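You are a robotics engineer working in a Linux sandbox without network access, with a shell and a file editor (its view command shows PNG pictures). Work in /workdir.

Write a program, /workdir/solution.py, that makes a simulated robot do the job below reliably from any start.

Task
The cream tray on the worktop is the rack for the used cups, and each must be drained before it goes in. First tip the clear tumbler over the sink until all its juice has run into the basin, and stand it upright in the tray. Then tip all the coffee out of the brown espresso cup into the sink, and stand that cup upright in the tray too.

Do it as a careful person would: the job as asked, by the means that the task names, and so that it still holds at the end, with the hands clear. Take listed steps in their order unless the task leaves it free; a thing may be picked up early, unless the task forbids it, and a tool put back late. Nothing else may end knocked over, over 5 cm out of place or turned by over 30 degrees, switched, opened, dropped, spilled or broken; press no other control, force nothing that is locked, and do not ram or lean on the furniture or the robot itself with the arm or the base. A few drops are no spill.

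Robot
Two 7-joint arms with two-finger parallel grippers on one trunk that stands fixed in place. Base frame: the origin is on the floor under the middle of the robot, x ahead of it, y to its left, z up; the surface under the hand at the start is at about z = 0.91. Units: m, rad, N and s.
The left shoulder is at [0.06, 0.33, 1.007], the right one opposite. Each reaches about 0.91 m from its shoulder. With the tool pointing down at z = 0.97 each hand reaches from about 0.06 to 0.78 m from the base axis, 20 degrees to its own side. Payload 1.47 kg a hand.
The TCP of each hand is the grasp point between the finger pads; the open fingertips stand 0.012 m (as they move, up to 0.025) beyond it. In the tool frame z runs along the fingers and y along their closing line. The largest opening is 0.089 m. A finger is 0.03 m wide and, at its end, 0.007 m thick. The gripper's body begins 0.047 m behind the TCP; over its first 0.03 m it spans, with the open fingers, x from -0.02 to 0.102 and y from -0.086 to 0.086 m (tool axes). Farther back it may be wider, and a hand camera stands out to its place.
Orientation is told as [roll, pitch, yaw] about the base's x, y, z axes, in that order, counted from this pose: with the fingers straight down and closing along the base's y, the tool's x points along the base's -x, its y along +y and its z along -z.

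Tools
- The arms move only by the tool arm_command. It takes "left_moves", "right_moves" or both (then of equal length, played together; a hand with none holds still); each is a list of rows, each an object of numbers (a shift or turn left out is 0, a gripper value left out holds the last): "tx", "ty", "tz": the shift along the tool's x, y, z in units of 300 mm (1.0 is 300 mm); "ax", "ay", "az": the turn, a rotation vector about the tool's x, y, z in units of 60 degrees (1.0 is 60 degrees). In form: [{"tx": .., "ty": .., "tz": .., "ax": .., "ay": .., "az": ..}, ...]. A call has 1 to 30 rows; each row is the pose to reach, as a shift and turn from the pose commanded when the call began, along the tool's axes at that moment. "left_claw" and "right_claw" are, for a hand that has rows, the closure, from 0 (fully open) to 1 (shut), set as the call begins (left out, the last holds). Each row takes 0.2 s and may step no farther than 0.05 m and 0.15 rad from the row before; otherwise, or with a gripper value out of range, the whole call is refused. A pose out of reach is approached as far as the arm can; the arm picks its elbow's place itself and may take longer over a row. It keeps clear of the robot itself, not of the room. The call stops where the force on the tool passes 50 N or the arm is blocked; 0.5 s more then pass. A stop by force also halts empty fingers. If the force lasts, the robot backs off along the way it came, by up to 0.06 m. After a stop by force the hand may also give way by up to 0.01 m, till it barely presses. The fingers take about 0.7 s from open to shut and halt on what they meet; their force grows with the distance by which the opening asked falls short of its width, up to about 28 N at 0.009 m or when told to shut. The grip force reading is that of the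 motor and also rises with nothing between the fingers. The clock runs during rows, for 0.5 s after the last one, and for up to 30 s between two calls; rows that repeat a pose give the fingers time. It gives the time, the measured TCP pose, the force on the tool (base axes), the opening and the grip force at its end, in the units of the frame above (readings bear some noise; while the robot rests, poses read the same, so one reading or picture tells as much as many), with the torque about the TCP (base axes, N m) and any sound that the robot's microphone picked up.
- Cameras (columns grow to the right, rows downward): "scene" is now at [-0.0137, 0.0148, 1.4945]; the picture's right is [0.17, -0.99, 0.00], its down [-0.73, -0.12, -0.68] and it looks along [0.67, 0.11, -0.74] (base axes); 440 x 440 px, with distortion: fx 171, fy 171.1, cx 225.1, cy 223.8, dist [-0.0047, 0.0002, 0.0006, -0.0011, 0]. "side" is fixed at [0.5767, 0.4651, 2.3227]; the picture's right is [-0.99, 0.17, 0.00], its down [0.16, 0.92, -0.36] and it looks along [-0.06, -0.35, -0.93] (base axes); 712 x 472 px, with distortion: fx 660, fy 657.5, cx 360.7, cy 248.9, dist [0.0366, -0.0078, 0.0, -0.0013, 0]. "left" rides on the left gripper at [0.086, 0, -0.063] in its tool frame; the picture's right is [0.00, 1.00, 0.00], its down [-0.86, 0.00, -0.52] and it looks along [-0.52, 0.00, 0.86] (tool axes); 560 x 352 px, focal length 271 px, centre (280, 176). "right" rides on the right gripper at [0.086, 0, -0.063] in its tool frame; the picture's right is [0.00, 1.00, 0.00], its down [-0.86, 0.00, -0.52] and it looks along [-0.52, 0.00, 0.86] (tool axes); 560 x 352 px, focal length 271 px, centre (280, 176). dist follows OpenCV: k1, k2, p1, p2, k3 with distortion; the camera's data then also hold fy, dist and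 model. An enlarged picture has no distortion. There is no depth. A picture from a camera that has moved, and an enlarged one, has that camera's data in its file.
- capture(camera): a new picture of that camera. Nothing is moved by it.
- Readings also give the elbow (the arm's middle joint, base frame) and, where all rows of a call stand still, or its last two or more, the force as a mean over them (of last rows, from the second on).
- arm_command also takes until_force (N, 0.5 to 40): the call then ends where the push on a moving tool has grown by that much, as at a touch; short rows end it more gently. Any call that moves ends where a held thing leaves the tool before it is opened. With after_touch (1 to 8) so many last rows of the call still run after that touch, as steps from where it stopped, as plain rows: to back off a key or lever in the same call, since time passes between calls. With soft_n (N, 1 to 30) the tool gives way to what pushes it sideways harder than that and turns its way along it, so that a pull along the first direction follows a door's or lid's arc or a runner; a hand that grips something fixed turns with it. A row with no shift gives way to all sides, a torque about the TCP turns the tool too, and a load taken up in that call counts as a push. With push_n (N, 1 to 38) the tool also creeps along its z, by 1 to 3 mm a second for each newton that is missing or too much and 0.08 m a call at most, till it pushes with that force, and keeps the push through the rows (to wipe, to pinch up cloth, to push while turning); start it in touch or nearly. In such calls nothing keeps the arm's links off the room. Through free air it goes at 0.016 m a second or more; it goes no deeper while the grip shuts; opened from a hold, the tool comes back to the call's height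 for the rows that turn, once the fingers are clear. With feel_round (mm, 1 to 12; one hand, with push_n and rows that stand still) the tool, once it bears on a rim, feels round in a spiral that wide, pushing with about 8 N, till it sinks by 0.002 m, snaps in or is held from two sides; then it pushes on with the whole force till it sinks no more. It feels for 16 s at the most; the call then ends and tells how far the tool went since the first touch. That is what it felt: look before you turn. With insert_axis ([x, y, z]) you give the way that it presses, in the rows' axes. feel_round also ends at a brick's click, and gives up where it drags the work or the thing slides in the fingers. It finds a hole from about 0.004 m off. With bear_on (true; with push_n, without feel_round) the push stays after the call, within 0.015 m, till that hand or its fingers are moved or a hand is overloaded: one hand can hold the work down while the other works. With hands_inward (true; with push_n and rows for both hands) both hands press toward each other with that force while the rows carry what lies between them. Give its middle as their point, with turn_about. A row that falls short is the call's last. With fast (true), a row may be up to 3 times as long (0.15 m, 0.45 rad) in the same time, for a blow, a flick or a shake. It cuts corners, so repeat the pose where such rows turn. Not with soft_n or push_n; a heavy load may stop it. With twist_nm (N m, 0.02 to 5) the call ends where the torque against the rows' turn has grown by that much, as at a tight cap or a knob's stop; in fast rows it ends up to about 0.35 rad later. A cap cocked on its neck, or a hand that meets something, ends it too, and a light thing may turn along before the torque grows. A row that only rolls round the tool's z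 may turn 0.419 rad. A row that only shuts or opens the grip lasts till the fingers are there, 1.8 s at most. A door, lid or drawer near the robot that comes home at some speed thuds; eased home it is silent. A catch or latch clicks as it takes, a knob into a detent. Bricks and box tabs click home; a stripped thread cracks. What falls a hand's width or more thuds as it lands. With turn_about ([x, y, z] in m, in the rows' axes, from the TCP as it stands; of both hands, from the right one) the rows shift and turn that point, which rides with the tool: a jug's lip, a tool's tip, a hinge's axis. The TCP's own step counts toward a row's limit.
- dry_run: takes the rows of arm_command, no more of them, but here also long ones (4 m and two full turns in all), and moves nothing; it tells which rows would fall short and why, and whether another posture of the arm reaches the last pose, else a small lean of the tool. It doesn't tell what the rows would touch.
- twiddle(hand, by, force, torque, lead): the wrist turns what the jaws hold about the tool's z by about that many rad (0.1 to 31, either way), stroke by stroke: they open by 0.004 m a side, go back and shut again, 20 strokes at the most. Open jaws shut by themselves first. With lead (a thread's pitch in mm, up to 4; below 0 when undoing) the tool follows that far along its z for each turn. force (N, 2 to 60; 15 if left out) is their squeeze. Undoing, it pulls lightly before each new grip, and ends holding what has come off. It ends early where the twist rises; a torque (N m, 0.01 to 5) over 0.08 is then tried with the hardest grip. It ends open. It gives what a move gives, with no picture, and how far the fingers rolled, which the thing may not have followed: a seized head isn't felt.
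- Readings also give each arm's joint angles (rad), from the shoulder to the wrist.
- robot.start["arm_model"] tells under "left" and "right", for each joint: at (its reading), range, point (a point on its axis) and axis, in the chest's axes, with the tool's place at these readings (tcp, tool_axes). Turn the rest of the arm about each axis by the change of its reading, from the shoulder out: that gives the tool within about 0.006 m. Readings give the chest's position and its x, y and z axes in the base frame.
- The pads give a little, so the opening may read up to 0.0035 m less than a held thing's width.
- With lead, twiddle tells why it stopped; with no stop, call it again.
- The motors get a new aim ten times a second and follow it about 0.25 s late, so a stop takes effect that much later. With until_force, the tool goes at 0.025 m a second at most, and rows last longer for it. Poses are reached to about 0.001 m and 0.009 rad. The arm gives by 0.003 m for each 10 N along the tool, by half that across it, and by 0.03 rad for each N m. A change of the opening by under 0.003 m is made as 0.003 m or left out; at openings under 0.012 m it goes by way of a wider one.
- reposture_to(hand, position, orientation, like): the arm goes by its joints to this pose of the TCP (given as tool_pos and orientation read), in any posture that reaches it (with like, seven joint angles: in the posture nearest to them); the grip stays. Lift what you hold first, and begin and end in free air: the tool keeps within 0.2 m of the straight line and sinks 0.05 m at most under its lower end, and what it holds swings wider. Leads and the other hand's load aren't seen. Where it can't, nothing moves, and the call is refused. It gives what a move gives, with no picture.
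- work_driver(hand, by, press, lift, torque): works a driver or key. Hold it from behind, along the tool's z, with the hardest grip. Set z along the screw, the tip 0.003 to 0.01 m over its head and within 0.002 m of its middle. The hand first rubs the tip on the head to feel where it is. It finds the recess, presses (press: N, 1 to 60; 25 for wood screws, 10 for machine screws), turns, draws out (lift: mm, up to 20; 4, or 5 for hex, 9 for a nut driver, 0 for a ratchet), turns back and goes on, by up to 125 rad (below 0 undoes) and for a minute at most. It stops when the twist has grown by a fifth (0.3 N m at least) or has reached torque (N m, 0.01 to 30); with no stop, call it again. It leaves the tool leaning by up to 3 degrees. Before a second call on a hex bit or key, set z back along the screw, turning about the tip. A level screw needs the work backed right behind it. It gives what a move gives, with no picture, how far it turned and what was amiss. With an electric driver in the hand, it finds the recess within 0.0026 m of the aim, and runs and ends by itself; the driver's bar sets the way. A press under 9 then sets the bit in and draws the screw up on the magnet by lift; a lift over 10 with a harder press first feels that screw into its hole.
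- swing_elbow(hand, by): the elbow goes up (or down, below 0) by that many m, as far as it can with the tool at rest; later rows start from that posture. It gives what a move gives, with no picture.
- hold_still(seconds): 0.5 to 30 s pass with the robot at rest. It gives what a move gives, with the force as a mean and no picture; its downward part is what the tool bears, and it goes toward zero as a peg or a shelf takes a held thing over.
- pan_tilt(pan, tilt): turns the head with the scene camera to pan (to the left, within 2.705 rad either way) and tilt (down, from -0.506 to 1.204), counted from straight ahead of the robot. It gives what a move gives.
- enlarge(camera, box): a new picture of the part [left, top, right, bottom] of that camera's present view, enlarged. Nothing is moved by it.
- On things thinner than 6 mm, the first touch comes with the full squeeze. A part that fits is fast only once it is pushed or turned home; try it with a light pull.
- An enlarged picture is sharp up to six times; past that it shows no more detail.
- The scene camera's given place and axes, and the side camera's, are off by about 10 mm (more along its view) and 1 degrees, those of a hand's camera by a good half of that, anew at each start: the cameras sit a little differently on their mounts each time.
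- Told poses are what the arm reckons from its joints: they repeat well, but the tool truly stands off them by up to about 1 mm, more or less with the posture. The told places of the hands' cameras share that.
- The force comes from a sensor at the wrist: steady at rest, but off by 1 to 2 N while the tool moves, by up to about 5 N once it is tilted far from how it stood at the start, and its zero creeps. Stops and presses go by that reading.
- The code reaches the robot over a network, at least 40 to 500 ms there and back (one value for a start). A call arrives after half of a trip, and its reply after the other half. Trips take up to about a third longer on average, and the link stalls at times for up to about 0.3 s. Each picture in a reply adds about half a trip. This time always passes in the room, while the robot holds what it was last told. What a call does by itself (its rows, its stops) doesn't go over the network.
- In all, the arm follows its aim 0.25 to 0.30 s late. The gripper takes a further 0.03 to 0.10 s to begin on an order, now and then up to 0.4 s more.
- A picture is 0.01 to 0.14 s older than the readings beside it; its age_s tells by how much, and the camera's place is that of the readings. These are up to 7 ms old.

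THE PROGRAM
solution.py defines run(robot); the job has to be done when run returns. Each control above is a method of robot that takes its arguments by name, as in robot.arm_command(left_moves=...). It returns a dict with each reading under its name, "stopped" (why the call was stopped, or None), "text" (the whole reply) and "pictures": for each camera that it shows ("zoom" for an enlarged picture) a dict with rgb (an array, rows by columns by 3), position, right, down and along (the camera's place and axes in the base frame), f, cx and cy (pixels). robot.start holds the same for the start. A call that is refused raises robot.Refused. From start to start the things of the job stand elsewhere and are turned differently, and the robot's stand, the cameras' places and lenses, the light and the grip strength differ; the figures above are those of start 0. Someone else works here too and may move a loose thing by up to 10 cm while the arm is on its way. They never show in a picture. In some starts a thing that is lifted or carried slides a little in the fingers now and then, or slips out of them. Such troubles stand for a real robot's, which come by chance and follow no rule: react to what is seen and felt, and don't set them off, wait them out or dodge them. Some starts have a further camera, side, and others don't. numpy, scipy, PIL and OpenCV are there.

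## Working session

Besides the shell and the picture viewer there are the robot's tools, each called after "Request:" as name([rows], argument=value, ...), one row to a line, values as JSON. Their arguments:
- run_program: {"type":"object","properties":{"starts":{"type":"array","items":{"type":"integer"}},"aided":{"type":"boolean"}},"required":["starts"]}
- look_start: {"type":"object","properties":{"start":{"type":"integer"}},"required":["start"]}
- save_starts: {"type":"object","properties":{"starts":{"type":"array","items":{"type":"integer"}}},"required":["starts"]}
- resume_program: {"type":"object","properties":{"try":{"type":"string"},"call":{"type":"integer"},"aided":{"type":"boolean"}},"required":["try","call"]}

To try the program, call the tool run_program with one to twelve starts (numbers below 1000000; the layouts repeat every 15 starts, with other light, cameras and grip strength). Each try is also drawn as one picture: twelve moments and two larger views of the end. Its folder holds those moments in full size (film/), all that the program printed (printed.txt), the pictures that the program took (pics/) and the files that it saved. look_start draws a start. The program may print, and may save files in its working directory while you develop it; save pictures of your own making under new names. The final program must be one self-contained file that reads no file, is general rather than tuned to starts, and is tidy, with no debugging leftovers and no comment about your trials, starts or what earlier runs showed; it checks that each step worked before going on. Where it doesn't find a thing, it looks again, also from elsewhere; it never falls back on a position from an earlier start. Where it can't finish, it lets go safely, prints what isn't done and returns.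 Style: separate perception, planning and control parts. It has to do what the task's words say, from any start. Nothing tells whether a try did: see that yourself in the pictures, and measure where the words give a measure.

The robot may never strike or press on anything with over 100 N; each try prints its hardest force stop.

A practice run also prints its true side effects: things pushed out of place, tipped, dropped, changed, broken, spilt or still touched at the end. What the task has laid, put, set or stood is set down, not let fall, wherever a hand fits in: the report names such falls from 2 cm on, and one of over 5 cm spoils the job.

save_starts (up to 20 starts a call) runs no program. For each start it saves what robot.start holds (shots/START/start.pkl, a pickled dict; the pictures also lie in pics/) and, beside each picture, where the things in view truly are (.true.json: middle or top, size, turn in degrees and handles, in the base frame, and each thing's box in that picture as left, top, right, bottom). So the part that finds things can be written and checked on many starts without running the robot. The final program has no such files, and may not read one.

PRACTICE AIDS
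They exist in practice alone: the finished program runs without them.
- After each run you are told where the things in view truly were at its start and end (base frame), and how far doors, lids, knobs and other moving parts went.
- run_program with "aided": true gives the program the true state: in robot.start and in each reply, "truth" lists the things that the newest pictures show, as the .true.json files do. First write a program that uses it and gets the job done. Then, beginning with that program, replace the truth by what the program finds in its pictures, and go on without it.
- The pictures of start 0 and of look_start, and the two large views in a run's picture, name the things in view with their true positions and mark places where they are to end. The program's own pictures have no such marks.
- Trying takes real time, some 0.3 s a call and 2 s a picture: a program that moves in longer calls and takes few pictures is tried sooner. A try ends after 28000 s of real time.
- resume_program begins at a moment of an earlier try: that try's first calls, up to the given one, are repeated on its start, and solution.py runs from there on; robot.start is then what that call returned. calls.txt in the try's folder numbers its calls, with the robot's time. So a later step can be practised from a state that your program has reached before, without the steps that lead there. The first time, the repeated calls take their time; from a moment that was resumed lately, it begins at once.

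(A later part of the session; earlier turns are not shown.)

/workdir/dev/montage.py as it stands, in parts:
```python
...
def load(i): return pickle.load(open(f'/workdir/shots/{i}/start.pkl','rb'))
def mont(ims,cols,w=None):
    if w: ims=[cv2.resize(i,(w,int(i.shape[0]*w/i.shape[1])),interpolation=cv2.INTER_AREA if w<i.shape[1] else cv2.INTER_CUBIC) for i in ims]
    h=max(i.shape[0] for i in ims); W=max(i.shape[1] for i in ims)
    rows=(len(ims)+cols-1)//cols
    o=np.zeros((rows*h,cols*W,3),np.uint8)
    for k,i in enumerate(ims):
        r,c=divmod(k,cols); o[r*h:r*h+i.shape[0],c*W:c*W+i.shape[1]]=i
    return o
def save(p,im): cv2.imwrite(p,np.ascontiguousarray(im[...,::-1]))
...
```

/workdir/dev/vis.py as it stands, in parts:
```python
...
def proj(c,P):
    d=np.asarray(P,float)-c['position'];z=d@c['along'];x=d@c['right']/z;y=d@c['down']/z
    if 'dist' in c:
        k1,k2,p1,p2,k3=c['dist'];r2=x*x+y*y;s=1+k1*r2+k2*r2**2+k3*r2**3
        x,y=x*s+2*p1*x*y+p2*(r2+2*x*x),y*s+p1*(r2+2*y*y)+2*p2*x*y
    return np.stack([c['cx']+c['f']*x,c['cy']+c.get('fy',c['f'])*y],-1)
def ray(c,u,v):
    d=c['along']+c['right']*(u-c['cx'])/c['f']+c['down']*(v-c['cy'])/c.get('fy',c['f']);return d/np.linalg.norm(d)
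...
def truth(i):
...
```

View /workdir/view/a.png

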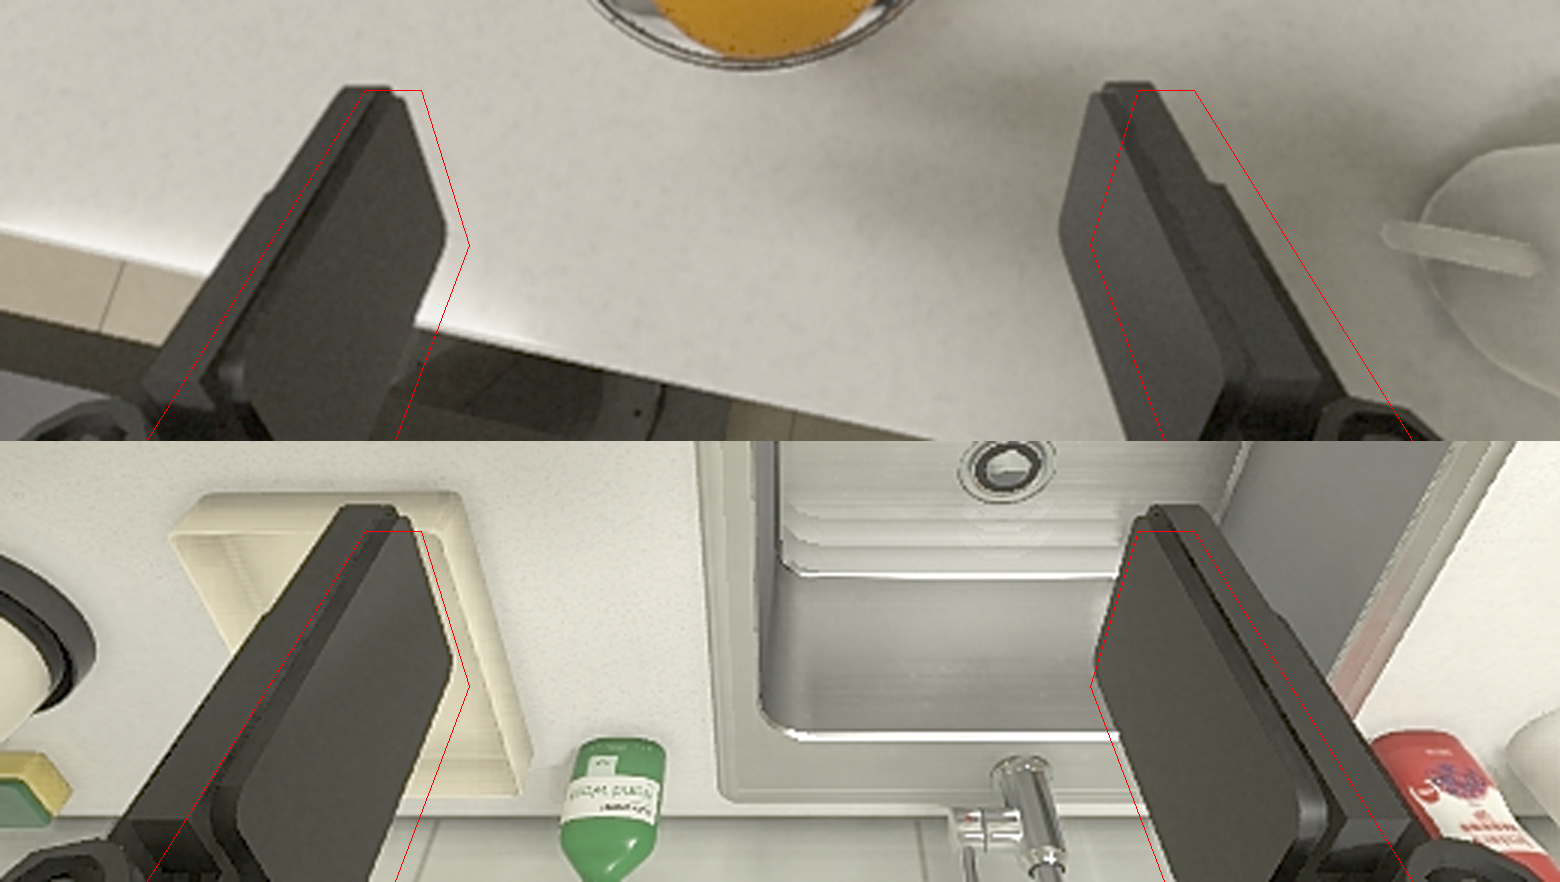

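```bash
cd /workdir; python3 - <<'E'
import sys;sys.path.insert(0,'/workdir/dev')
from vis import *
def tri(obs):
    A=np.zeros((3,3));b=np.zeros(3)
    for i,cam,u,v in obs:
        c=load(i)['pictures'][cam];sk=np.array(truth(i)['sink bowl']['centre'])*[1,1,0]
        d=ray(c,u,v);M=np.eye(3)-np.outer(d,d);A+=M;b+=M@(c['position']-sk)
    return np.linalg.solve(A,b)
# cupboard lower front-left corner
print(tri([(0,'scene',305,76),(5,'scene',690-440,537-440),(13,'side',934-712,216),(2,'side',537,30)][:2]+[(2,'side',533,30)]))
print(tri([(4,'scene',296,535-440),(13,'side',252,680-472)]))
print(tri([(0,'scene',305,76),(13,'side',252,680-472),(3,'side',934-712,216)]))
ims=[]
for i,cam in((2,'side'),(5,'side'),(4,'scene'),(13,'side')):
    c=load(i)['pictures'][cam];sk=np.array(truth(i)['sink bowl']['centre'])*[1,1,0];im=c['rgb'].copy()
    def line(P): cv2.polylines(im,[proj(c,np.array(P)+sk).astype(np.int32)],False,(255,0,0),1)
    line([[.3,-.47,1.42],[-.04,-.47,1.42],[-.04,-.9,1.42]]);line([[-.04,-.47,1.42],[-.04,-.47,1.6]])
    t=np.linspace(0,np.pi,9);line([[.234,0,.91]]+[[.139+.095*np.cos(a),0,1.19+.095*np.sin(a)] for a in t]+[[.044,0,1.146]])
    line([[-.185,-.228,.91],[.185,-.228,.91],[.185,.228,.91],[-.185,.228,.91],[-.185,-.228,.91]])
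    ims.append(im)
save('view/a.png',mont(ims,2))
E
```

```text
[-0.00856161 -0.39492577  1.43052791]
[-0.00629445 -0.41259859  1.38081573]
[ 0.00490113 -0.39509722  1.42990634]
```

View /workdir/view/a.png

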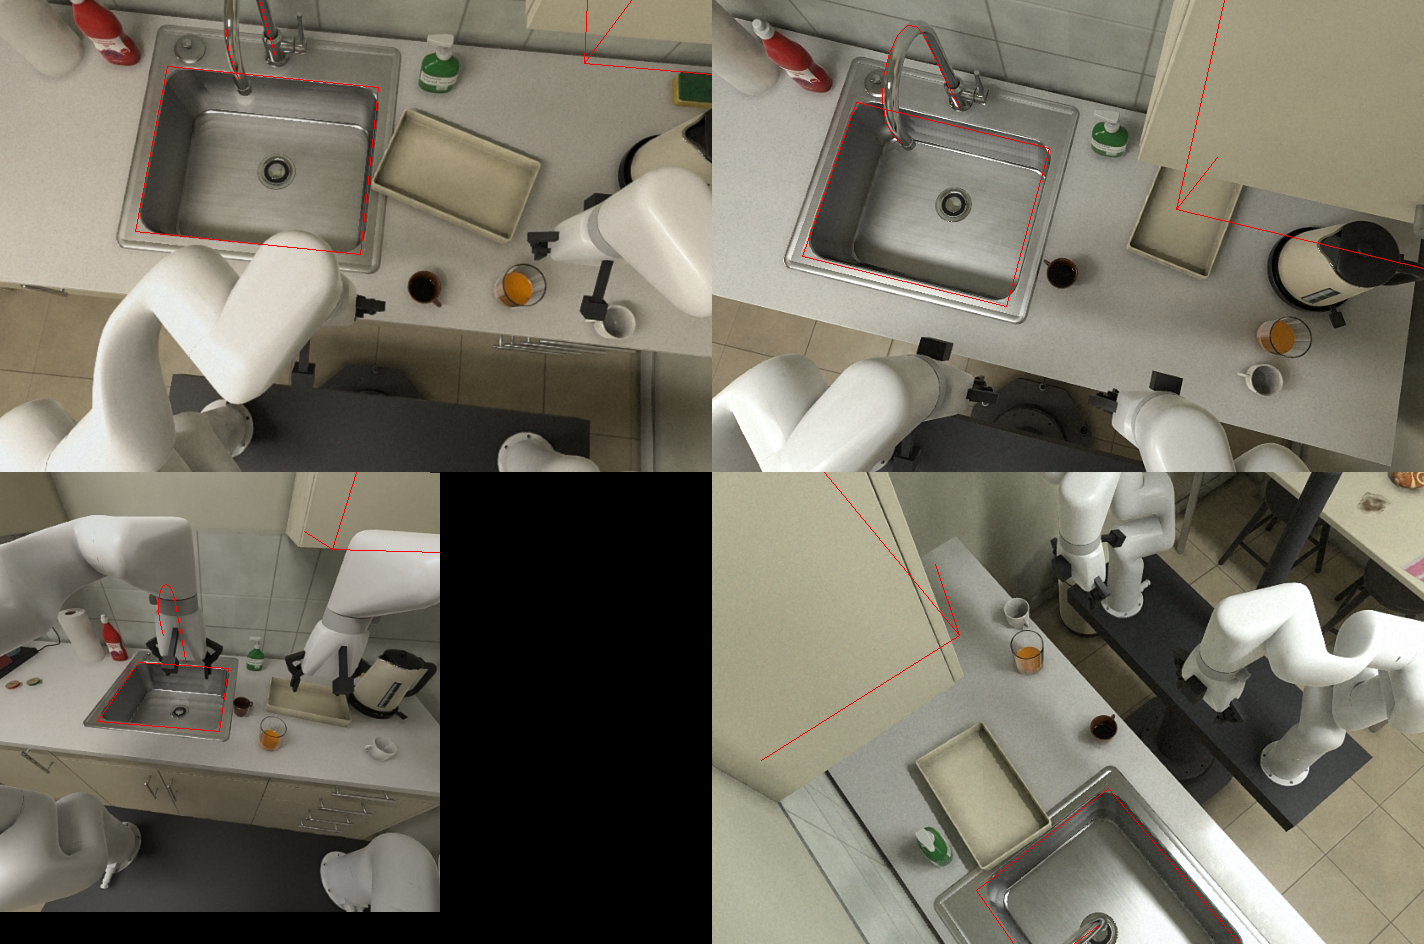

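```bash
mkdir -p /workdir/src; cd /workdir/src; cat > 00_head.py <<'E'
"""Drain a tumbler and an espresso cup into the sink and stand both in the tray.

The right arm does the job; the left one only stands aside. Each vessel is taken by its
sides with the hand leaning and its camera on top, so that the camera looks into the vessel.

Parts: shared geometry, perception (pictures -> things), planning (things -> hand paths)
and control (paths -> robot calls, with a check after every step).
Units are metres and radians, in the robot's base frame unless a name says otherwise.
"""
from dataclasses import dataclass, field, replace
from itertools import product
from typing import NamedTuple

import cv2
import numpy as np
from scipy import ndimage
from scipy.optimize import least_squares
from scipy.spatial.transform import Rotation

# ======================================================================================
# Shared geometry
# ======================================================================================

EX, EY, EZ = np.eye(3)
WORKTOP = 0.91
OPEN_GAP = 0.089
TOOL_AT_REST = np.diag([-1.0, 1.0, -1.0])   # the tool's axes at orientation [0, 0, 0]

TRAY_HALF = np.array([0.15, 0.09])
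TRAY_HEIGHT = 0.04
TRAY_WALL = 0.006
TRAY_FLOOR = WORKTOP + 0.005
BASIN_HALF = np.array([0.185, 0.228])
HANDLE_REACH = 0.051                         # from a cup's axis to the tip of its handle


def deg(angle):
    return np.radians(angle)


def unit(vector):
    return vector / np.linalg.norm(vector)


def level(angle):
    """The level unit vector with this bearing."""
    return np.array([np.cos(angle), np.sin(angle), 0.0])


def bearing(vector):
    return np.arctan2(vector[1], vector[0])


def wrap(angle):
    return (angle + np.pi) % (2 * np.pi) - np.pi


def at_height(xy, z):
    return np.array([xy[0], xy[1], z])


def turn(rotation_vector):
    return cv2.Rodrigues(np.asarray(rotation_vector, float))[0]


def turn_vector(matrix):
    return Rotation.from_matrix(matrix).as_rotvec()


def circle(centre, axis, radius, angles):
    """Points of a circle about an axis."""
    across = unit(np.cross(axis, EY if abs(axis[1]) < 0.9 else EX))
    spokes = np.outer(np.cos(angles), -across) + np.outer(np.sin(angles), np.cross(across, axis))
    return centre + radius * spokes


def round_angles(count):
    return np.arange(count) * 2 * np.pi / count


class Pose(NamedTuple):
    p: np.ndarray
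    R: np.ndarray

    def moved(self, shift):
        return Pose(self.p + shift, self.R)

    def to_base(self, points):
        return points @ self.R.T + self.p

    def to_tool(self, points):
        return (points - self.p) @ self.R


@dataclass(frozen=True)
class Vessel:
    """The shape of a kind of vessel, and how it is best held and tipped."""
    name: str
    rim_radius: float
    foot_radius: float
    height: float
    has_handle: bool
    grip_depth: float       # of the TCP under the rim
    lip_angle: float        # of the pouring lip, from the closing line away from the hand


# The heavy tumbler is tipped nearly sideways, so that its weight cannot twist it between the pads.
TUMBLER = Vessel("tumbler", 0.040, 0.034, 0.092, False, 0.026, deg(32))
CUP = Vessel("espresso cup", 0.031, 0.024, 0.058, True, 0.020, deg(55))


@dataclass(frozen=True)
class Standing:
    """A vessel that stands upright."""
    vessel: Vessel
    foot: np.ndarray        # the middle of its underside
    handle: float = 0.0     # the bearing of its handle

    @property
    def rim(self):
        return self.foot + self.vessel.height * EZ


@dataclass(frozen=True)
class Held:
    """A vessel in the hand, in the tool's frame."""
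    vessel: Vessel
    rim: np.ndarray
    axis: np.ndarray
    handle: np.ndarray

    @property
    def foot(self):
        return self.rim - self.vessel.height * self.axis

    @classmethod
    def taken(cls, thing, pose):
        return cls(thing.vessel, pose.to_tool(thing.rim), EZ @ pose.R, level(thing.handle) @ pose.R)


@dataclass(frozen=True)
class Rectangle:
    """A level rectangle: the tray, or the opening of the basin."""
    centre: np.ndarray
    yaw: float
    half: np.ndarray

    def to_base(self, local):
        return local @ turn(self.yaw * EZ)[:2, :2].T + self.centre

    def to_local(self, xy):
        return (xy - self.centre) @ turn(self.yaw * EZ)[:2, :2]

    def margin(self, xy):
        """How far inside its outline points lie."""
        return np.min(self.half - np.abs(self.to_local(xy)), axis=-1)


@dataclass(frozen=True)
class Post:
    """An upright cylinder that stands on the worktop."""
    centre: np.ndarray
    radius: float
    height: float

    def distance(self, points):
        aside = np.linalg.norm(points[..., :2] - self.centre, axis=-1) - self.radius
        above = points[..., 2] - WORKTOP - self.height
        return np.hypot(np.maximum(aside, 0), np.maximum(above, 0)) + np.minimum(np.maximum(aside, above), 0)


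@dataclass(frozen=True)
class Block:
    """A box that is turned only about the vertical."""
    centre: np.ndarray
    yaw: float
    half: np.ndarray

    def distance(self, points):
        beyond = np.abs((points - self.centre) @ turn(self.yaw * EZ)) - self.half
        return np.linalg.norm(np.maximum(beyond, 0), axis=-1) + np.minimum(beyond.max(axis=-1), 0)


@dataclass
class Scene:
    """What has been seen so far."""
    basin: Rectangle = None
    tray: Rectangle = None
    vessels: dict = field(default_factory=dict)     # Vessel -> Standing
    clutter: dict = field(default_factory=dict)     # name -> Post


E
cat > 20_plan.py <<'E'
# ======================================================================================
# Planning
# ======================================================================================

APPROACH = 0.075            # the length of the last straight move onto a vessel
FULL_TILT = deg(112)
STREAM_THROW = 0.07         # how far past the lip the stream may land
BASIN_MARGIN = 0.105        # between the stream and the basin's walls
JOINT_MARGIN = 0.05
ARM_CLEARANCE = 0.015


def hanging(down, heading):
    """The tool's axes such that `down` (tool frame) points down and the fingers point along `heading`."""
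    ahead = unit(EZ - down * down[2])
    in_tool = np.array([ahead, np.cross(-down, ahead), -down])
    return np.column_stack([level(heading), level(heading + np.pi / 2), EZ]) @ in_tool


def leaning(heading, pitch):
    """The tool's axes with the fingers `pitch` off the vertical and the camera on top."""
    return hanging(np.array([-np.sin(pitch), 0.0, np.cos(pitch)]), heading)


def backed_off(pose, distance=APPROACH):
    """The pose drawn back and up, halfway between the tool's axis and the vertical."""
    return pose.moved(distance * unit(EZ - pose.R[:, 2]))


def raised(pose, z):
    return Pose(at_height(pose.p, max(z, pose.p[2])), pose.R)


def sample_path(poses, step, swing, ramp=1.0):
    """Poses along a chain of straight moves, at most `step` and `swing` apart, eased over `ramp` samples."""
    legs = [(a, b.p - a.p, turn_vector(a.R.T @ b.R)) for a, b in zip(poses, poses[1:])]
    lengths = np.array([max(np.linalg.norm(shift) / step, np.linalg.norm(twist) / swing, 1e-6)
                        for _, shift, twist in legs])
    ends = np.cumsum(lengths)
    count = max(1, int(ends[-1]))
    while True:
        index = np.arange(count)
        speeds = np.minimum(1.0, np.minimum(index + 1, count - index) / ramp)
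        if speeds.sum() >= ends[-1]:
            break
        count += 1
    samples = []
    for done in np.cumsum(speeds) / speeds.sum() * ends[-1]:
        leg = min(np.searchsorted(ends, done), len(legs) - 1)
        start, shift, twist = legs[leg]
        part = 1 - (ends[leg] - done) / lengths[leg]
        samples.append(Pose(start.p + part * shift, start.R @ turn(part * twist)))
    return samples


def hand_balls(gap):
    """Balls (x, y, z, radius) that cover the hand at this opening, in the tool's frame."""
    tip = np.interp(gap, [0.0, 0.06, OPEN_GAP], [0.025, 0.020, 0.012])
    pad = gap / 2
    finger = [(x, pad + 0.004, tip - 0.004, 0.004) for x in (-0.011, 0.0, 0.011)]
    finger += [(x, pad + 0.008, tip - back, 0.008) for x in (-0.007, 0.007) for back in (0.016, 0.028, 0.04, 0.052)]
    finger += [(0.0, y, z, 0.013) for y, z in np.linspace((pad + 0.012, tip - 0.058), (0.074, tip - 0.082), 3)]
    finger += [(0.0, 0.06, -0.09, 0.014)]
    body = [(x, y, -0.057, 0.01) for x in (-0.01, 0.0, 0.01) for y in np.linspace(-0.042, 0.042, 9)]
    body += [(0.0, y, -0.085, 0.029) for y in (-0.026, 0.0, 0.026)]
    body += [(0.0, y, -0.12, 0.036) for y in (-0.018, 0.018)]
    body += [(0.0, 0.0, -0.155, 0.047), (0.0, 0.0, -0.195, 0.05), (0.0, 0.0, -0.247, 0.058)]
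    fittings = [(0.098, 0.0, -0.082, 0.03), (0.062, 0.0, -0.105, 0.014),
                (-0.046, 0.0, -0.095, 0.02), (-0.046, 0.0, -0.115, 0.02)]
    return np.array(finger + [(x, -y, z, r) for x, y, z, r in finger] + body + fittings)


def load_balls(held):
    """Points, as balls without size, that outline a held vessel in the tool's frame."""
    vessel = held.vessel
    points = [circle(held.foot + part * vessel.height * held.axis, held.axis,
                     np.interp(part, [0, 1], [vessel.foot_radius, vessel.rim_radius]), round_angles(12))
              for part in (0.0, 0.5, 1.0)]
    if vessel.has_handle:
        points.append([held.rim - drop * held.axis + HANDLE_REACH * held.handle for drop in (0.01, 0.025, 0.04)])
    points = np.vstack(points)
    return np.column_stack([points, np.zeros(len(points))])


def handle_block(thing):
    return Block(thing.foot + 0.04 * level(thing.handle) + 0.031 * EZ, thing.handle, np.array([0.011, 0.005, 0.02]))


def vessel_shapes(thing):
    body = Post(thing.foot[:2], thing.vessel.rim_radius, thing.rim[2] - WORKTOP)
    return [body, handle_block(thing)] if thing.vessel.has_handle else [body]


def tray_walls(tray):
    walls = []
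    for axis, side in product((0, 1), (-1, 1)):
        middle, half = np.zeros(2), tray.half.copy()
        middle[axis], half[axis] = side * (tray.half[axis] - TRAY_WALL / 2), TRAY_WALL / 2
        walls.append(Block(at_height(tray.to_base(middle), WORKTOP), tray.yaw, at_height(half, TRAY_HEIGHT + 0.003)))
    return walls


def fixtures(basin):
    """The tap, the wall and the wall cupboard, which are built in around the basin."""
    spans = [((0.03, 0.25), (-0.02, 0.02), (0.22, 0.39)),       # the spout
             ((0.20, 0.27), (-0.09, 0.03), (0.0, 0.30)),        # its column and lever
             ((0.30, 0.60), (-2.0, 2.0), (0.0, 2.0)),           # the wall
             ((-0.04, 0.40), (-2.0, -0.38), (0.49, 2.0))]       # the cupboard
    return [Block(at_height(basin.to_base(span.mean(axis=1)[:2]), WORKTOP + span[2].mean()),
                  basin.yaw, np.ptp(span, axis=1) / 2) for span in np.array(spans)]


def obstacles(scene, without=None):
    """Everything known to stand in the way, apart from one vessel."""
    shapes = list(scene.clutter.values())
    if scene.basin is not None:
        shapes += fixtures(scene.basin)
    if scene.tray is not None:
        shapes += tray_walls(scene.tray)
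    for vessel, thing in scene.vessels.items():
        if vessel is not without:
            shapes += vessel_shapes(thing)
    return shapes


def balls_along(poses, balls):
    return np.array([np.column_stack([pose.to_base(balls[:, :3]), balls[:, 3]]) for pose in poses])


def clearance(balls, shapes):
    return min([np.min(shape.distance(balls[..., :3]) - balls[..., 3]) for shape in shapes], default=1.0)


def headroom(balls):
    return np.min(balls[..., 2] - balls[..., 3]) - WORKTOP


class Chain:
    """The arm's kinematics. Like the robot, it follows a path with the least joint motion."""

    def __init__(self, model, chest):
        self.zero = np.array(model["at"])
        self.range = np.array(model["range"])
        self.points = chest.to_base(np.array(model["point"]))
        self.axes = np.array([unit(axis) for axis in np.array(model["axis"]) @ chest.R.T])
        self.tool = Pose(chest.to_base(np.array(model["tcp"])), chest.R @ np.array(model["tool_axes"]).T)
        self.shoulder = self.points[0]

    def forward(self, joints):
        """The tool's pose, and a point on each joint's axis with that axis."""
        R, shift = np.eye(3), np.zeros(3)
        points, axes = np.empty((7, 3)), np.empty((7, 3))
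        for i, angle in enumerate(joints - self.zero):
            points[i], axes[i] = R @ self.points[i] + shift, R @ self.axes[i]
            R = R @ turn(angle * self.axes[i])
            shift = points[i] - R @ self.points[i]
        return Pose(R @ self.tool.p + shift, R @ self.tool.R), points, axes

    def follow(self, joints, poses):
        """Balls that cover the forearm and wrist along a path, or None if the arm cannot follow it."""
        balls = []
        for goal in poses:
            for _ in range(8):
                pose, points, axes = self.forward(joints)
                error = np.r_[goal.p - pose.p, turn_vector(goal.R @ pose.R.T)]
                if np.linalg.norm(error) < 0.002:
                    break
                jacobian = np.vstack([np.cross(axes, pose.p - points).T, axes.T])
                joints = joints + jacobian.T @ np.linalg.solve(jacobian @ jacobian.T + 1e-4 * np.eye(6), error)
            else:
                return None
            if np.min([joints - self.range[:, 0], self.range[:, 1] - joints]) < JOINT_MARGIN:
                return None
            # The forearm bows out to one side, along the axis of the wrist's bend.
            elbow, wrist, bow = points[3], points[5], -axes[5]
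            balls.append([(*(elbow + part * (wrist - elbow) + aside * bow), radius) for part, aside, radius in (
                (1.0, 0.0, 0.055), (1.0, 0.05, 0.052), (1.0, 0.09, 0.048), (0.85, 0.1, 0.045), (0.7, 0.1, 0.045),
                (0.55, 0.1, 0.045), (0.4, 0.06, 0.05), (0.2, 0.02, 0.055), (0.0, 0.0, 0.07))])
        return np.array(balls)


class Planner:
    """Proposes paths from the arm's present state, best first. A path is a list of tool poses."""

    def __init__(self, chain, scene, pose, joints):
        self.chain, self.scene, self.pose, self.joints = chain, scene, pose, joints

    def outward(self, point):
        """The heading in which the arm reaches a point most easily."""
        return bearing(point[:2] - self.chain.shoulder[:2])

    def arm_passes(self, path, shapes):
        balls = self.chain.follow(self.joints, sample_path([self.pose] + path, 0.04, 0.2))
        return balls is not None and min(clearance(balls, shapes), headroom(balls)) >= ARM_CLEARANCE

    def crossings(self, goal, balls, shapes, lowest=0.0):
        """Ways to a pose: up, across and down again, the lower ones first."""
        ends = min(clearance(balls_along([self.pose, goal], balls), shapes), 0.03)
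        floor = max(goal.p[2], lowest)
        for z, near in product(floor + np.arange(0.0, 0.2, 0.03), (False, True)):
            if z < self.pose.p[2] < z + 0.03 or self.pose.p[2] <= z:
                path = [raised(self.pose, z), raised(goal, z), goal]
            else:
                path = [raised(goal, z), goal]
            if near:
                before, after = ([self.pose] + path)[-3:-1]
                middle = sample_path([before, after], 0.01, 0.01)
                middle = middle[len(middle) // 2]
                path.insert(-2, middle.moved(-0.12 * level(self.outward(middle.p))))
            swept = balls_along(sample_path([self.pose] + path, 0.015, 0.1), balls)
            if clearance(swept, shapes) >= 0.8 * ends - 0.002:
                yield path

    def way_to(self, goal, balls, shapes, then=(), lowest=0.0):
        """A crossing that the whole arm can make and go on from, or None."""
        for _, path in zip(range(3), self.crossings(goal, balls, shapes, lowest)):
            if self.arm_passes(path + list(then), shapes):
                return path
        return None

    def grasps(self, thing):
        """(way to the pose before the vessel, grasp pose) pairs."""
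        vessel = thing.vessel
        others = obstacles(self.scene, without=vessel)
        own = vessel_shapes(thing)
        opened, shut = hand_balls(OPEN_GAP), hand_balls(2 * vessel.rim_radius - 0.003)
        palm = opened[opened[:, 2] < -0.05]
        outward = self.outward(thing.foot)
        rated = []
        for aside, pitch, higher in product(deg(np.arange(-100, 101, 5)), deg([45, 38, 30]), (0.0, 0.004, 0.008)):
            heading = outward + aside
            centre = thing.rim - (vessel.grip_depth - higher) * EZ - 0.004 * level(heading)
            grasp = Pose(centre, leaning(heading, pitch))
            if min(clearance(balls_along([grasp], palm), own[:1]), headroom(balls_along([grasp], shut))) < 0.003:
                continue
            stroke = [backed_off(grasp, back) for back in (0.0, 0.015, 0.035, APPROACH)]
            swept = np.vstack([balls_along(stroke, opened), balls_along([grasp], shut)])
            around, own_handle = clearance(swept, others), clearance(swept, own[1:])
            if min(around, own_handle) > 0.002:
                cost = (abs(aside) / deg(60)) ** 2 + (deg(45) - pitch) / deg(12) + higher / 0.008
                cost += max(0.0, 0.025 - around) / 0.004 + max(0.0, 0.01 - own_handle) / 0.002
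                rated.append((cost, grasp))
        for _, grasp in sorted(rated, key=lambda entry: entry[0])[:80]:
            path = self.way_to(backed_off(grasp), opened, others + own, then=[grasp, grasp.moved(0.08 * EZ)])
            if path is not None:
                yield path, grasp

    def tipping(self, held, heading, side, rise, tilts):
        """The poses that tip a held vessel by these angles with its lip over the basin."""
        basin, vessel = self.scene.basin, held.vessel
        away = unit(np.cross(EY, held.axis))
        spout = side * np.cos(vessel.lip_angle) * np.cross(held.axis, away) + np.sin(vessel.lip_angle) * away
        lip = held.rim + vessel.rim_radius * spout

        def axes(tilt):
            return hanging(np.sin(tilt) * spout - np.cos(tilt) * held.axis, heading)

        throw = STREAM_THROW * basin.to_local(basin.centre + unit((axes(np.pi / 2) @ held.axis)[:2]))
        room = basin.half - BASIN_MARGIN
        spot = basin.to_base(np.clip(basin.to_local(self.chain.shoulder[:2]),
                                     -room - np.minimum(throw, 0), room - np.maximum(throw, 0)))
        low = WORKTOP + 0.035 - held.foot @ held.axis
        return [Pose(at_height(spot - (axes(tilt) @ lip)[:2],
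                               low + rise * np.interp(tilt, [deg(45), FULL_TILT], [0, 1]) ** 1.2), axes(tilt))
                for tilt in tilts]

    def pours(self, held, tilts):
        """(way to the basin, tipping poses) pairs."""
        shapes = obstacles(self.scene, without=held.vessel)
        balls = np.vstack([hand_balls(2 * held.vessel.rim_radius), load_balls(held)])
        outward = self.outward(self.scene.basin.centre)
        for rise, aside, side in product(np.arange(0.08, 0.23, 0.02), deg([0, -15, 15]), (1, -1)):
            poses = self.tipping(held, outward + aside, side, rise, tilts)
            swept = balls_along(poses, balls)
            if clearance(swept, shapes) > 0.03 and headroom(swept) > 0.02:
                path = self.way_to(poses[0], balls, shapes, then=poses[1:], lowest=poses[0].p[2])
                if path is not None:
                    yield path, poses

    def set_down_pose(self, held, spot, heading):
        R = hanging(-held.axis, heading)
        return Pose(at_height(spot, TRAY_FLOOR) - R @ held.foot, R)

    def hover(self, pose):
        """The pose over a place in the tray, with the vessel clear of the tray's walls."""
        return pose.moved((TRAY_HEIGHT + 0.015) * EZ)

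    def placings(self, held):
        """(way to the pose over the tray, set-down pose) pairs. The far half of the tray is filled first."""
        tray, vessel = self.scene.tray, held.vessel
        shapes = obstacles(self.scene, without=vessel)
        opened, load = hand_balls(OPEN_GAP), load_balls(held)
        loaded = np.vstack([hand_balls(2 * vessel.rim_radius), load])
        racked = [thing for other, thing in self.scene.vessels.items()
                  if other is not vessel and tray.margin(thing.foot[:2]) > 0]
        far = np.sign(tray.to_local(tray.centre + level(self.outward(tray.centre))[:2])[0]) or 1.0
        wanted = -np.sign(tray.to_local(racked[0].foot[:2])[0]) if racked else far
        rated = []
        for along, across, aside in product(np.arange(-0.09, 0.091, 0.015), (0.0, -0.02, 0.02),
                                            deg(np.arange(-60, 61, 10))):
            if not racked and abs(along) < 0.04:
                continue
            spot = tray.to_base(np.array([along, across]))
            pose = self.set_down_pose(held, spot, self.outward(spot) + aside)
            swept = np.vstack([balls_along([backed_off(pose, back) for back in (0.0, 0.025, 0.05, APPROACH)],
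                                           opened).reshape(-1, 4),
                               balls_along([pose, pose.moved(0.025 * EZ), self.hover(pose)], loaded).reshape(-1, 4)])
            around = clearance(swept, shapes)
            if around > 0.004:
                cost = (abs(aside) / deg(45)) ** 2 + abs(along - 0.06 * wanted) / 0.04 + abs(across) / 0.03
                rated.append((cost + max(0.0, 0.025 - around) / 0.004, pose))
        for _, pose in sorted(rated, key=lambda entry: entry[0])[:60]:
            path = self.way_to(self.hover(pose), loaded, shapes, then=[pose, backed_off(pose)])
            if path is not None:
                yield path, pose


E
cd /workdir; cat > dev/plantest.py <<'E'
import sys;sys.path.insert(0,'/workdir/dev')
from vis import load,truth
import time
exec(open('/workdir/src/00_head.py').read()+open('/workdir/src/20_plan.py').read())
def scene_of(T):
    sk=np.array(T['sink bowl']['centre'][:2]);y=deg(T['cup']['yaw'])
    s=Scene(Rectangle(sk,0.,BASIN_HALF),Rectangle(np.array(T['bread tray']['centre'][:2]),deg(T['bread tray']['yaw']),TRAY_HALF))
    s.vessels[TUMBLER]=Standing(TUMBLER,at_height(T['tumbler']['centre'],WORKTOP))
    s.vessels[CUP]=Standing(CUP,at_height(T['cup']['centre'],WORKTOP)-0.01*level(y),y)
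    s.clutter={'kettle':Post(sk+[0.037,-0.835],0.1,0.25),'soap':Post(sk+[0.207,-0.35],0.05,0.18)}
    if 'white' in T: s.clutter['white']=Post(np.array(T['white']['centre'][:2])-[0,.01],0.051,0.06)
    return s
def advance(ch,q,pose,path):
    for g in sample_path([pose]+path,0.03,0.15):
        for _ in range(5):
            P,pts,ax=ch.forward(q);e=np.r_[g.p-P.p,turn_vector(g.R@P.R.T)]
            J=np.vstack([np.cross(ax,P.p-pts).T,ax.T]);q=q+J.T@np.linalg.solve(J@J.T+1e-4*np.eye(6),e)
    return q,path[-1]
def hp(P): return 'h%4.0f p%3.0f'%(np.degrees(bearing(P.R[:,2])),np.degrees(np.arccos(-P.R[2,2])))
def sim(i,sc,verbose=True):
    s=load(i);ch=Chain(s['arm_model']['right'],Pose(np.array(s['chest position']),np.array(s['chest axes']).T))
    q=ch.zero;pose=ch.forward(q)[0]
    mid=Pose(np.array([.38,-.22,1.24]),pose.R@turn(EZ*np.pi/2))
    q,pose=advance(ch,q,pose,[mid,Pose(np.array([.38,-.22,1.24]),leaning(0,deg(35)))])
    out=f'{i}'
    for v in (TUMBLER,CUP):
        t0=time.time()
        r=next(Planner(ch,sc,pose,q).grasps(sc.vessels[v]),None)
        if r is None: return out+' NOGRASP '+v.name
        path,g=r;q,pose=advance(ch,q,pose,path+[g]);out+=f' | {hp(g)} d{(sc.vessels[v].rim[2]-g.p[2])*1e3:.0f} j4 {q[3]:.2f}'
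        held=Held.taken(sc.vessels[v],g);q,pose=advance(ch,q,pose,[g.moved(.03*EZ)])
        r=next(Planner(ch,sc,pose,q).pours(held,np.linspace(0,FULL_TILT,15)),None)
        if r is None: return out+' NOPOUR '+v.name
        path,ps=r;out+=f' pour z{path[-2].p[2]:.2f}/{len(path)} {hp(ps[-1])} z{ps[-1].p[2]:.2f} s{np.sign(ps[-1].R[2,1]):.0f}';q,pose=advance(ch,q,pose,path+ps+ps[::-1])
        r=next(Planner(ch,sc,pose,q).placings(held),None)
        if r is None: return out+' NOPLACE '+v.name
        path,p=r;q,pose=advance(ch,q,pose,path+[p,backed_off(p)])
        sc.vessels[v]=Standing(v,p.to_base(held.foot),bearing(p.R@held.handle))
        out+=f' put z{path[-2].p[2]:.2f}/{len(path)} {hp(p)} {np.round(sc.tray.to_local(sc.vessels[v].foot[:2])*1e3).astype(int)} {time.time()-t0:.1f}s'
    return out
if __name__=='__main__':
    for i in range(15): print(sim(i,scene_of(truth(i))))
E
python3 dev/plantest.py
```

```text
0 | h  10 p 45 d26 j4 3.11 NOPOUR tumbler
1 | h  15 p 45 d26 j4 2.85 NOPOUR tumbler
2 | h  16 p 45 d26 j4 3.03 pour z1.07/3 h  63 p128 z1.15 s-1 put z1.07/3 h  26 p 45 [-60   0] 0.7s | h  40 p 45 d20 j4 2.85 NOPOUR espresso cup
3 | h  12 p 45 d26 j4 3.11 pour z1.07/4 h  35 p128 z1.15 s1 put z1.07/3 h  23 p 45 [60  0] 0.8s | h  49 p 45 d20 j4 2.63 NOPOUR espresso cup
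4 | h  36 p 45 d26 j4 3.01 pour z1.01/4 h  65 p128 z1.17 s-1 put z1.07/3 h  14 p 45 [60  0] 0.7s | h -28 p 45 d20 j4 2.01 NOPOUR espresso cup
5 | h -14 p 45 d22 j4 2.66 pour z1.05/3 h  63 p128 z1.16 s-1 NOPLACE tumbler
6 | h  -1 p 45 d26 j4 3.05 NOPOUR tumbler
7 | h  17 p 45 d26 j4 2.93 pour z1.04/3 h  48 p128 z1.23 s-1 put z1.07/3 h  27 p 45 [-60   0] 1.6s | h  77 p 45 d20 j4 2.71 NOPOUR espresso cup
8 | h  19 p 45 d26 j4 3.03 NOPOUR tumbler
9 | h  23 p 45 d26 j4 2.70 NOPOUR tumbler
10 | h  39 p 45 d26 j4 3.01 pour z1.01/3 h  60 p128 z1.15 s-1 put z1.07/3 h   1 p 45 [-60   0] 0.7s | h  19 p 45 d20 j4 2.86 NOPOUR espresso cup
11 | h  20 p 45 d26 j4 3.05 NOPOUR tumbler
12 | h  38 p 45 d26 j4 3.01 pour z1.01/3 h  65 p128 z1.15 s-1 put z1.07/3 h   6 p 45 [-60   0] 0.7s | h -25 p 45 d20 j4 1.75 NOPOUR espresso cup
13 | h  26 p 45 d26 j4 2.94 pour z1.07/3 h  62 p128 z1.15 s-1 NOPLACE tumbler
14 | h  21 p 45 d26 j4 2.71 NOPOUR tumbler
```

```bash
cd /workdir; sed -i 's/away = unit(np.cross(EY, held.axis))/away = unit(np.cross(held.axis, EY))/' src/20_plan.py; python3 dev/plantest.py
```

```text
0 | h  10 p 45 d26 j4 3.11 pour z1.07/3 h  50 p 85 z1.09 s-1 put z1.07/3 h  10 p 45 [60  0] 0.7s | h   8 p 45 d20 j4 2.62 pour z0.98/4 h  50 p 74 z1.06 s1 put z1.04/3 h  -7 p 45 [-75   0] 0.6s
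1 | h  15 p 45 d26 j4 2.85 pour z1.07/3 h  47 p 85 z1.09 s-1 put z1.07/3 h  17 p 45 [60  0] 0.6s | h  82 p 45 d20 j4 2.29 NOPOUR espresso cup
2 | h  16 p 45 d26 j4 3.03 pour z1.04/3 h  33 p 85 z1.09 s1 put z1.07/3 h  26 p 45 [-60   0] 0.6s | h  40 p 45 d20 j4 2.93 pour z1.01/3 h  48 p 74 z1.06 s1 put z1.04/4 h  16 p 45 [60 20] 0.6s
3 | h  12 p 45 d26 j4 3.11 pour z1.04/3 h  50 p 85 z1.09 s1 NOPLACE tumbler
4 | h  36 p 45 d26 j4 3.01 pour z1.01/3 h  50 p 85 z1.09 s-1 put z1.07/3 h  14 p 45 [60  0] 0.5s | h -28 p 45 d20 j4 2.08 pour z1.01/3 h  50 p 74 z1.06 s-1 put z1.04/4 h  -8 p 45 [-60  20] 0.7s
5 | h -14 p 45 d22 j4 2.66 pour z1.05/3 h  48 p 85 z1.10 s-1 put z1.07/3 h   5 p 45 [60  0] 0.6s | h  33 p 45 d20 j4 2.47 pour z0.98/3 h  48 p 74 z1.06 s1 put z1.04/3 h -12 p 45 [-75   0] 0.6s
6 | h  -1 p 45 d26 j4 3.05 pour z1.07/3 h  48 p 85 z1.09 s-1 put z1.07/3 h   8 p 45 [60  0] 0.6s | h  88 p 45 d20 j4 2.29 pour z0.98/3 h  48 p 74 z1.06 s1 put z1.04/3 h  -7 p 45 [-75   0] 0.6s
7 | h  17 p 45 d26 j4 2.93 pour z1.04/3 h  48 p 85 z1.09 s1 put z1.07/3 h  27 p 45 [-60   0] 0.5s | h  77 p 45 d20 j4 2.83 pour z0.98/4 h  48 p 74 z1.06 s-1 put z1.04/4 h   7 p 45 [60  0] 0.7s
8 | h  19 p 45 d26 j4 3.03 pour z1.07/3 h  45 p 85 z1.09 s1 put z1.07/3 h   9 p 45 [60  0] 0.5s | h  68 p 45 d20 j4 2.53 pour z0.98/3 h  30 p 74 z1.06 s1 put z1.04/3 h   0 p 45 [-75   0] 0.7s
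9 | h  23 p 45 d26 j4 2.70 pour z1.07/3 h  50 p 85 z1.09 s1 put z1.07/3 h  21 p 45 [60  0] 0.5s | h  33 p 45 d20 j4 2.50 pour z0.98/3 h  35 p 74 z1.06 s1 put z1.04/4 h   1 p 45 [-60  20] 0.7s
10 | h  39 p 45 d26 j4 3.01 pour z1.01/3 h  45 p 85 z1.09 s-1 put z1.07/3 h   1 p 45 [-60   0] 0.5s | h  19 p 45 d20 j4 2.86 pour z0.98/4 h  45 p 74 z1.06 s1 put z1.04/3 h   2 p 45 [75  0] 0.6s
11 | h  20 p 45 d26 j4 3.05 pour z1.07/3 h  50 p 85 z1.09 s1 put z1.07/4 h  12 p 45 [60  0] 0.5s | h  30 p 45 d20 j4 2.79 pour z0.98/3 h  35 p 74 z1.06 s1 put z1.04/3 h  21 p 45 [-75   0] 0.7s
12 | h  38 p 45 d26 j4 3.01 pour z1.07/3 h  50 p 85 z1.09 s1 put z1.07/4 h   6 p 45 [-60   0] 0.5s | h -25 p 45 d20 j4 1.73 pour z0.98/3 h  35 p 74 z1.06 s1 put z1.04/3 h  -5 p 45 [75  0] 0.7s
13 | h  26 p 45 d26 j4 2.94 pour z1.07/3 h  62 p 85 z1.09 s-1 put z1.07/3 h  27 p 45 [-60   0] 0.7s | h  38 p 45 d20 j4 2.45 NOPOUR espresso cup
14 | h  21 p 45 d26 j4 2.71 pour z1.01/3 h  33 p 85 z1.09 s1 put z1.07/4 h   2 p 45 [-60   0] 0.7s | h  38 p 45 d20 j4 2.69 pour z0.98/3 h  48 p 74 z1.06 s1 put z1.04/3 h   5 p 45 [75  0] 0.6s
```

```bash
cd /workdir; cat > /tmp/d.py <<'E'
import sys;sys.path.insert(0,'/workdir/dev')
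import plantest as PT
from plantest import *
np.set_printoptions(precision=2,suppress=True,linewidth=200)
orig=PT.Chain.follow
cnt=[0]
def follow(self,joints,poses):
    r=orig(self,joints,poses)
    if r is None and cnt[0]<3:
        cnt[0]+=1
        q=joints;print('FAIL')
        for k,g in enumerate(poses):
            for _ in range(8):
                P,pts,ax=self.forward(q);e=np.r_[g.p-P.p,turn_vector(g.R@P.R.T)]
                J=np.vstack([np.cross(ax,P.p-pts).T,ax.T]);q=q+J.T@np.linalg.solve(J@J.T+1e-4*np.eye(6),e)
            if k%3==0 and cnt[0]==1: print(g.p,q,'%.4f'%np.linalg.norm(e),'%.3f'%np.linalg.norm(pts[5]-pts[0]))
    return r
PT.Chain.follow=follow
for i in (1,3,13):
    cnt[0]=0;print(sim(i,scene_of(truth(i))))
E
python3 /tmp/d.py
```

```text
FAIL
[ 0.48 -0.22  1.04] [ 0.42 -0.62 -0.19  2.73 -0.33  0.25  0.25] 0.0000 0.260
[ 0.53 -0.11  1.04] [ 0.58 -0.28 -0.17  2.48 -0.26  0.16  0.24] 0.0000 0.333
[ 0.58 -0.    1.04] [ 0.77  0.05 -0.21  2.14  0.04  0.17 -0.03] 0.0000 0.421
[0.64 0.11 1.04] [ 0.74  0.39 -0.1   1.68  0.24  0.3  -0.25] 0.0000 0.521
[0.68 0.19 1.02] [ 0.7   0.75 -0.02  1.17  0.25  0.46 -0.32] 0.0000 0.602
[0.7  0.2  1.01] [ 0.65  0.96  0.04  0.75  0.09  0.79 -0.75] 0.0000 0.639
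[0.72 0.21 1.01] [ 0.64  1.13  0.12  0.47 -0.    0.86 -1.31] 0.0079 0.647
[0.71 0.23 1.03] [ 0.59  0.96  0.22  0.88 -0.06  0.41 -1.83] 0.0000 0.631
[0.69 0.24 1.08] [ 0.52  0.87  0.3   1.24 -0.21 -0.26 -2.15] 0.0000 0.593
FAIL
FAIL
1 | h  15 p 45 d26 j4 2.85 pour z1.07/3 h  47 p 85 z1.09 s-1 put z1.07/3 h  17 p 45 [60  0] 0.7s | h  82 p 45 d20 j4 2.29 NOPOUR espresso cup
FAIL
[ 0.37 -0.22  1.2 ] [ 0.18 -0.92  0.16  2.33 -0.01  1.1   0.24] 0.0000 0.372
[ 0.36 -0.21  1.09] [ 0.33 -1.19  0.06  2.84  0.02  0.74  0.06] 0.0000 0.228
[ 0.38 -0.2   0.98] [ 0.38 -1.01  0.01  3.12  0.02  0.25 -0.01] 0.0000 0.146
FAIL
FAIL
3 | h  12 p 45 d26 j4 3.11 pour z1.04/3 h  50 p 85 z1.09 s1 NOPLACE tumbler
FAIL
[ 0.45 -0.25  1.04] [ 0.59 -0.87 -0.5   2.81 -0.33  0.38 -0.1 ] 0.0000 0.237
[ 0.5  -0.15  1.04] [ 0.82 -0.48 -0.48  2.61 -0.24  0.2  -0.03] 0.0000 0.296
[ 0.55 -0.05  1.04] [ 1.2  -0.14 -0.68  2.31  0.06  0.16 -0.19] 0.0000 0.376
[0.61 0.06 1.04] [ 1.3   0.29 -0.73  1.88  0.75  0.32 -0.67] 0.0000 0.481
[0.66 0.16 1.04] [ 1.11  0.67 -0.61  1.34  0.84  0.54 -0.63] 0.0000 0.579
[0.69 0.19 1.01] [ 0.97  0.9  -0.56  0.98  0.77  0.71 -0.73] 0.0000 0.622
[0.71 0.2  1.01] [ 0.73  1.18 -0.4   0.36  0.54  1.   -1.07] 0.0024 0.649
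[0.72 0.22 1.02] [ 0.69  1.18 -0.09  0.4   0.23  0.83 -1.59] 0.0011 0.649
[0.71 0.23 1.05] [ 0.67  1.58 -0.12 -0.25  0.28  0.76 -2.03] 0.0000 0.615
[0.68 0.23 1.09] [ 0.69  1.81 -0.13 -0.48  0.38  0.32 -2.48] 0.0000 0.588
FAIL
FAIL
13 | h  26 p 45 d26 j4 2.94 pour z1.07/3 h  62 p 85 z1.09 s-1 put z1.07/3 h  27 p 45 [-60   0] 0.8s | h  38 p 45 d20 j4 2.45 NOPOUR espresso cup
```

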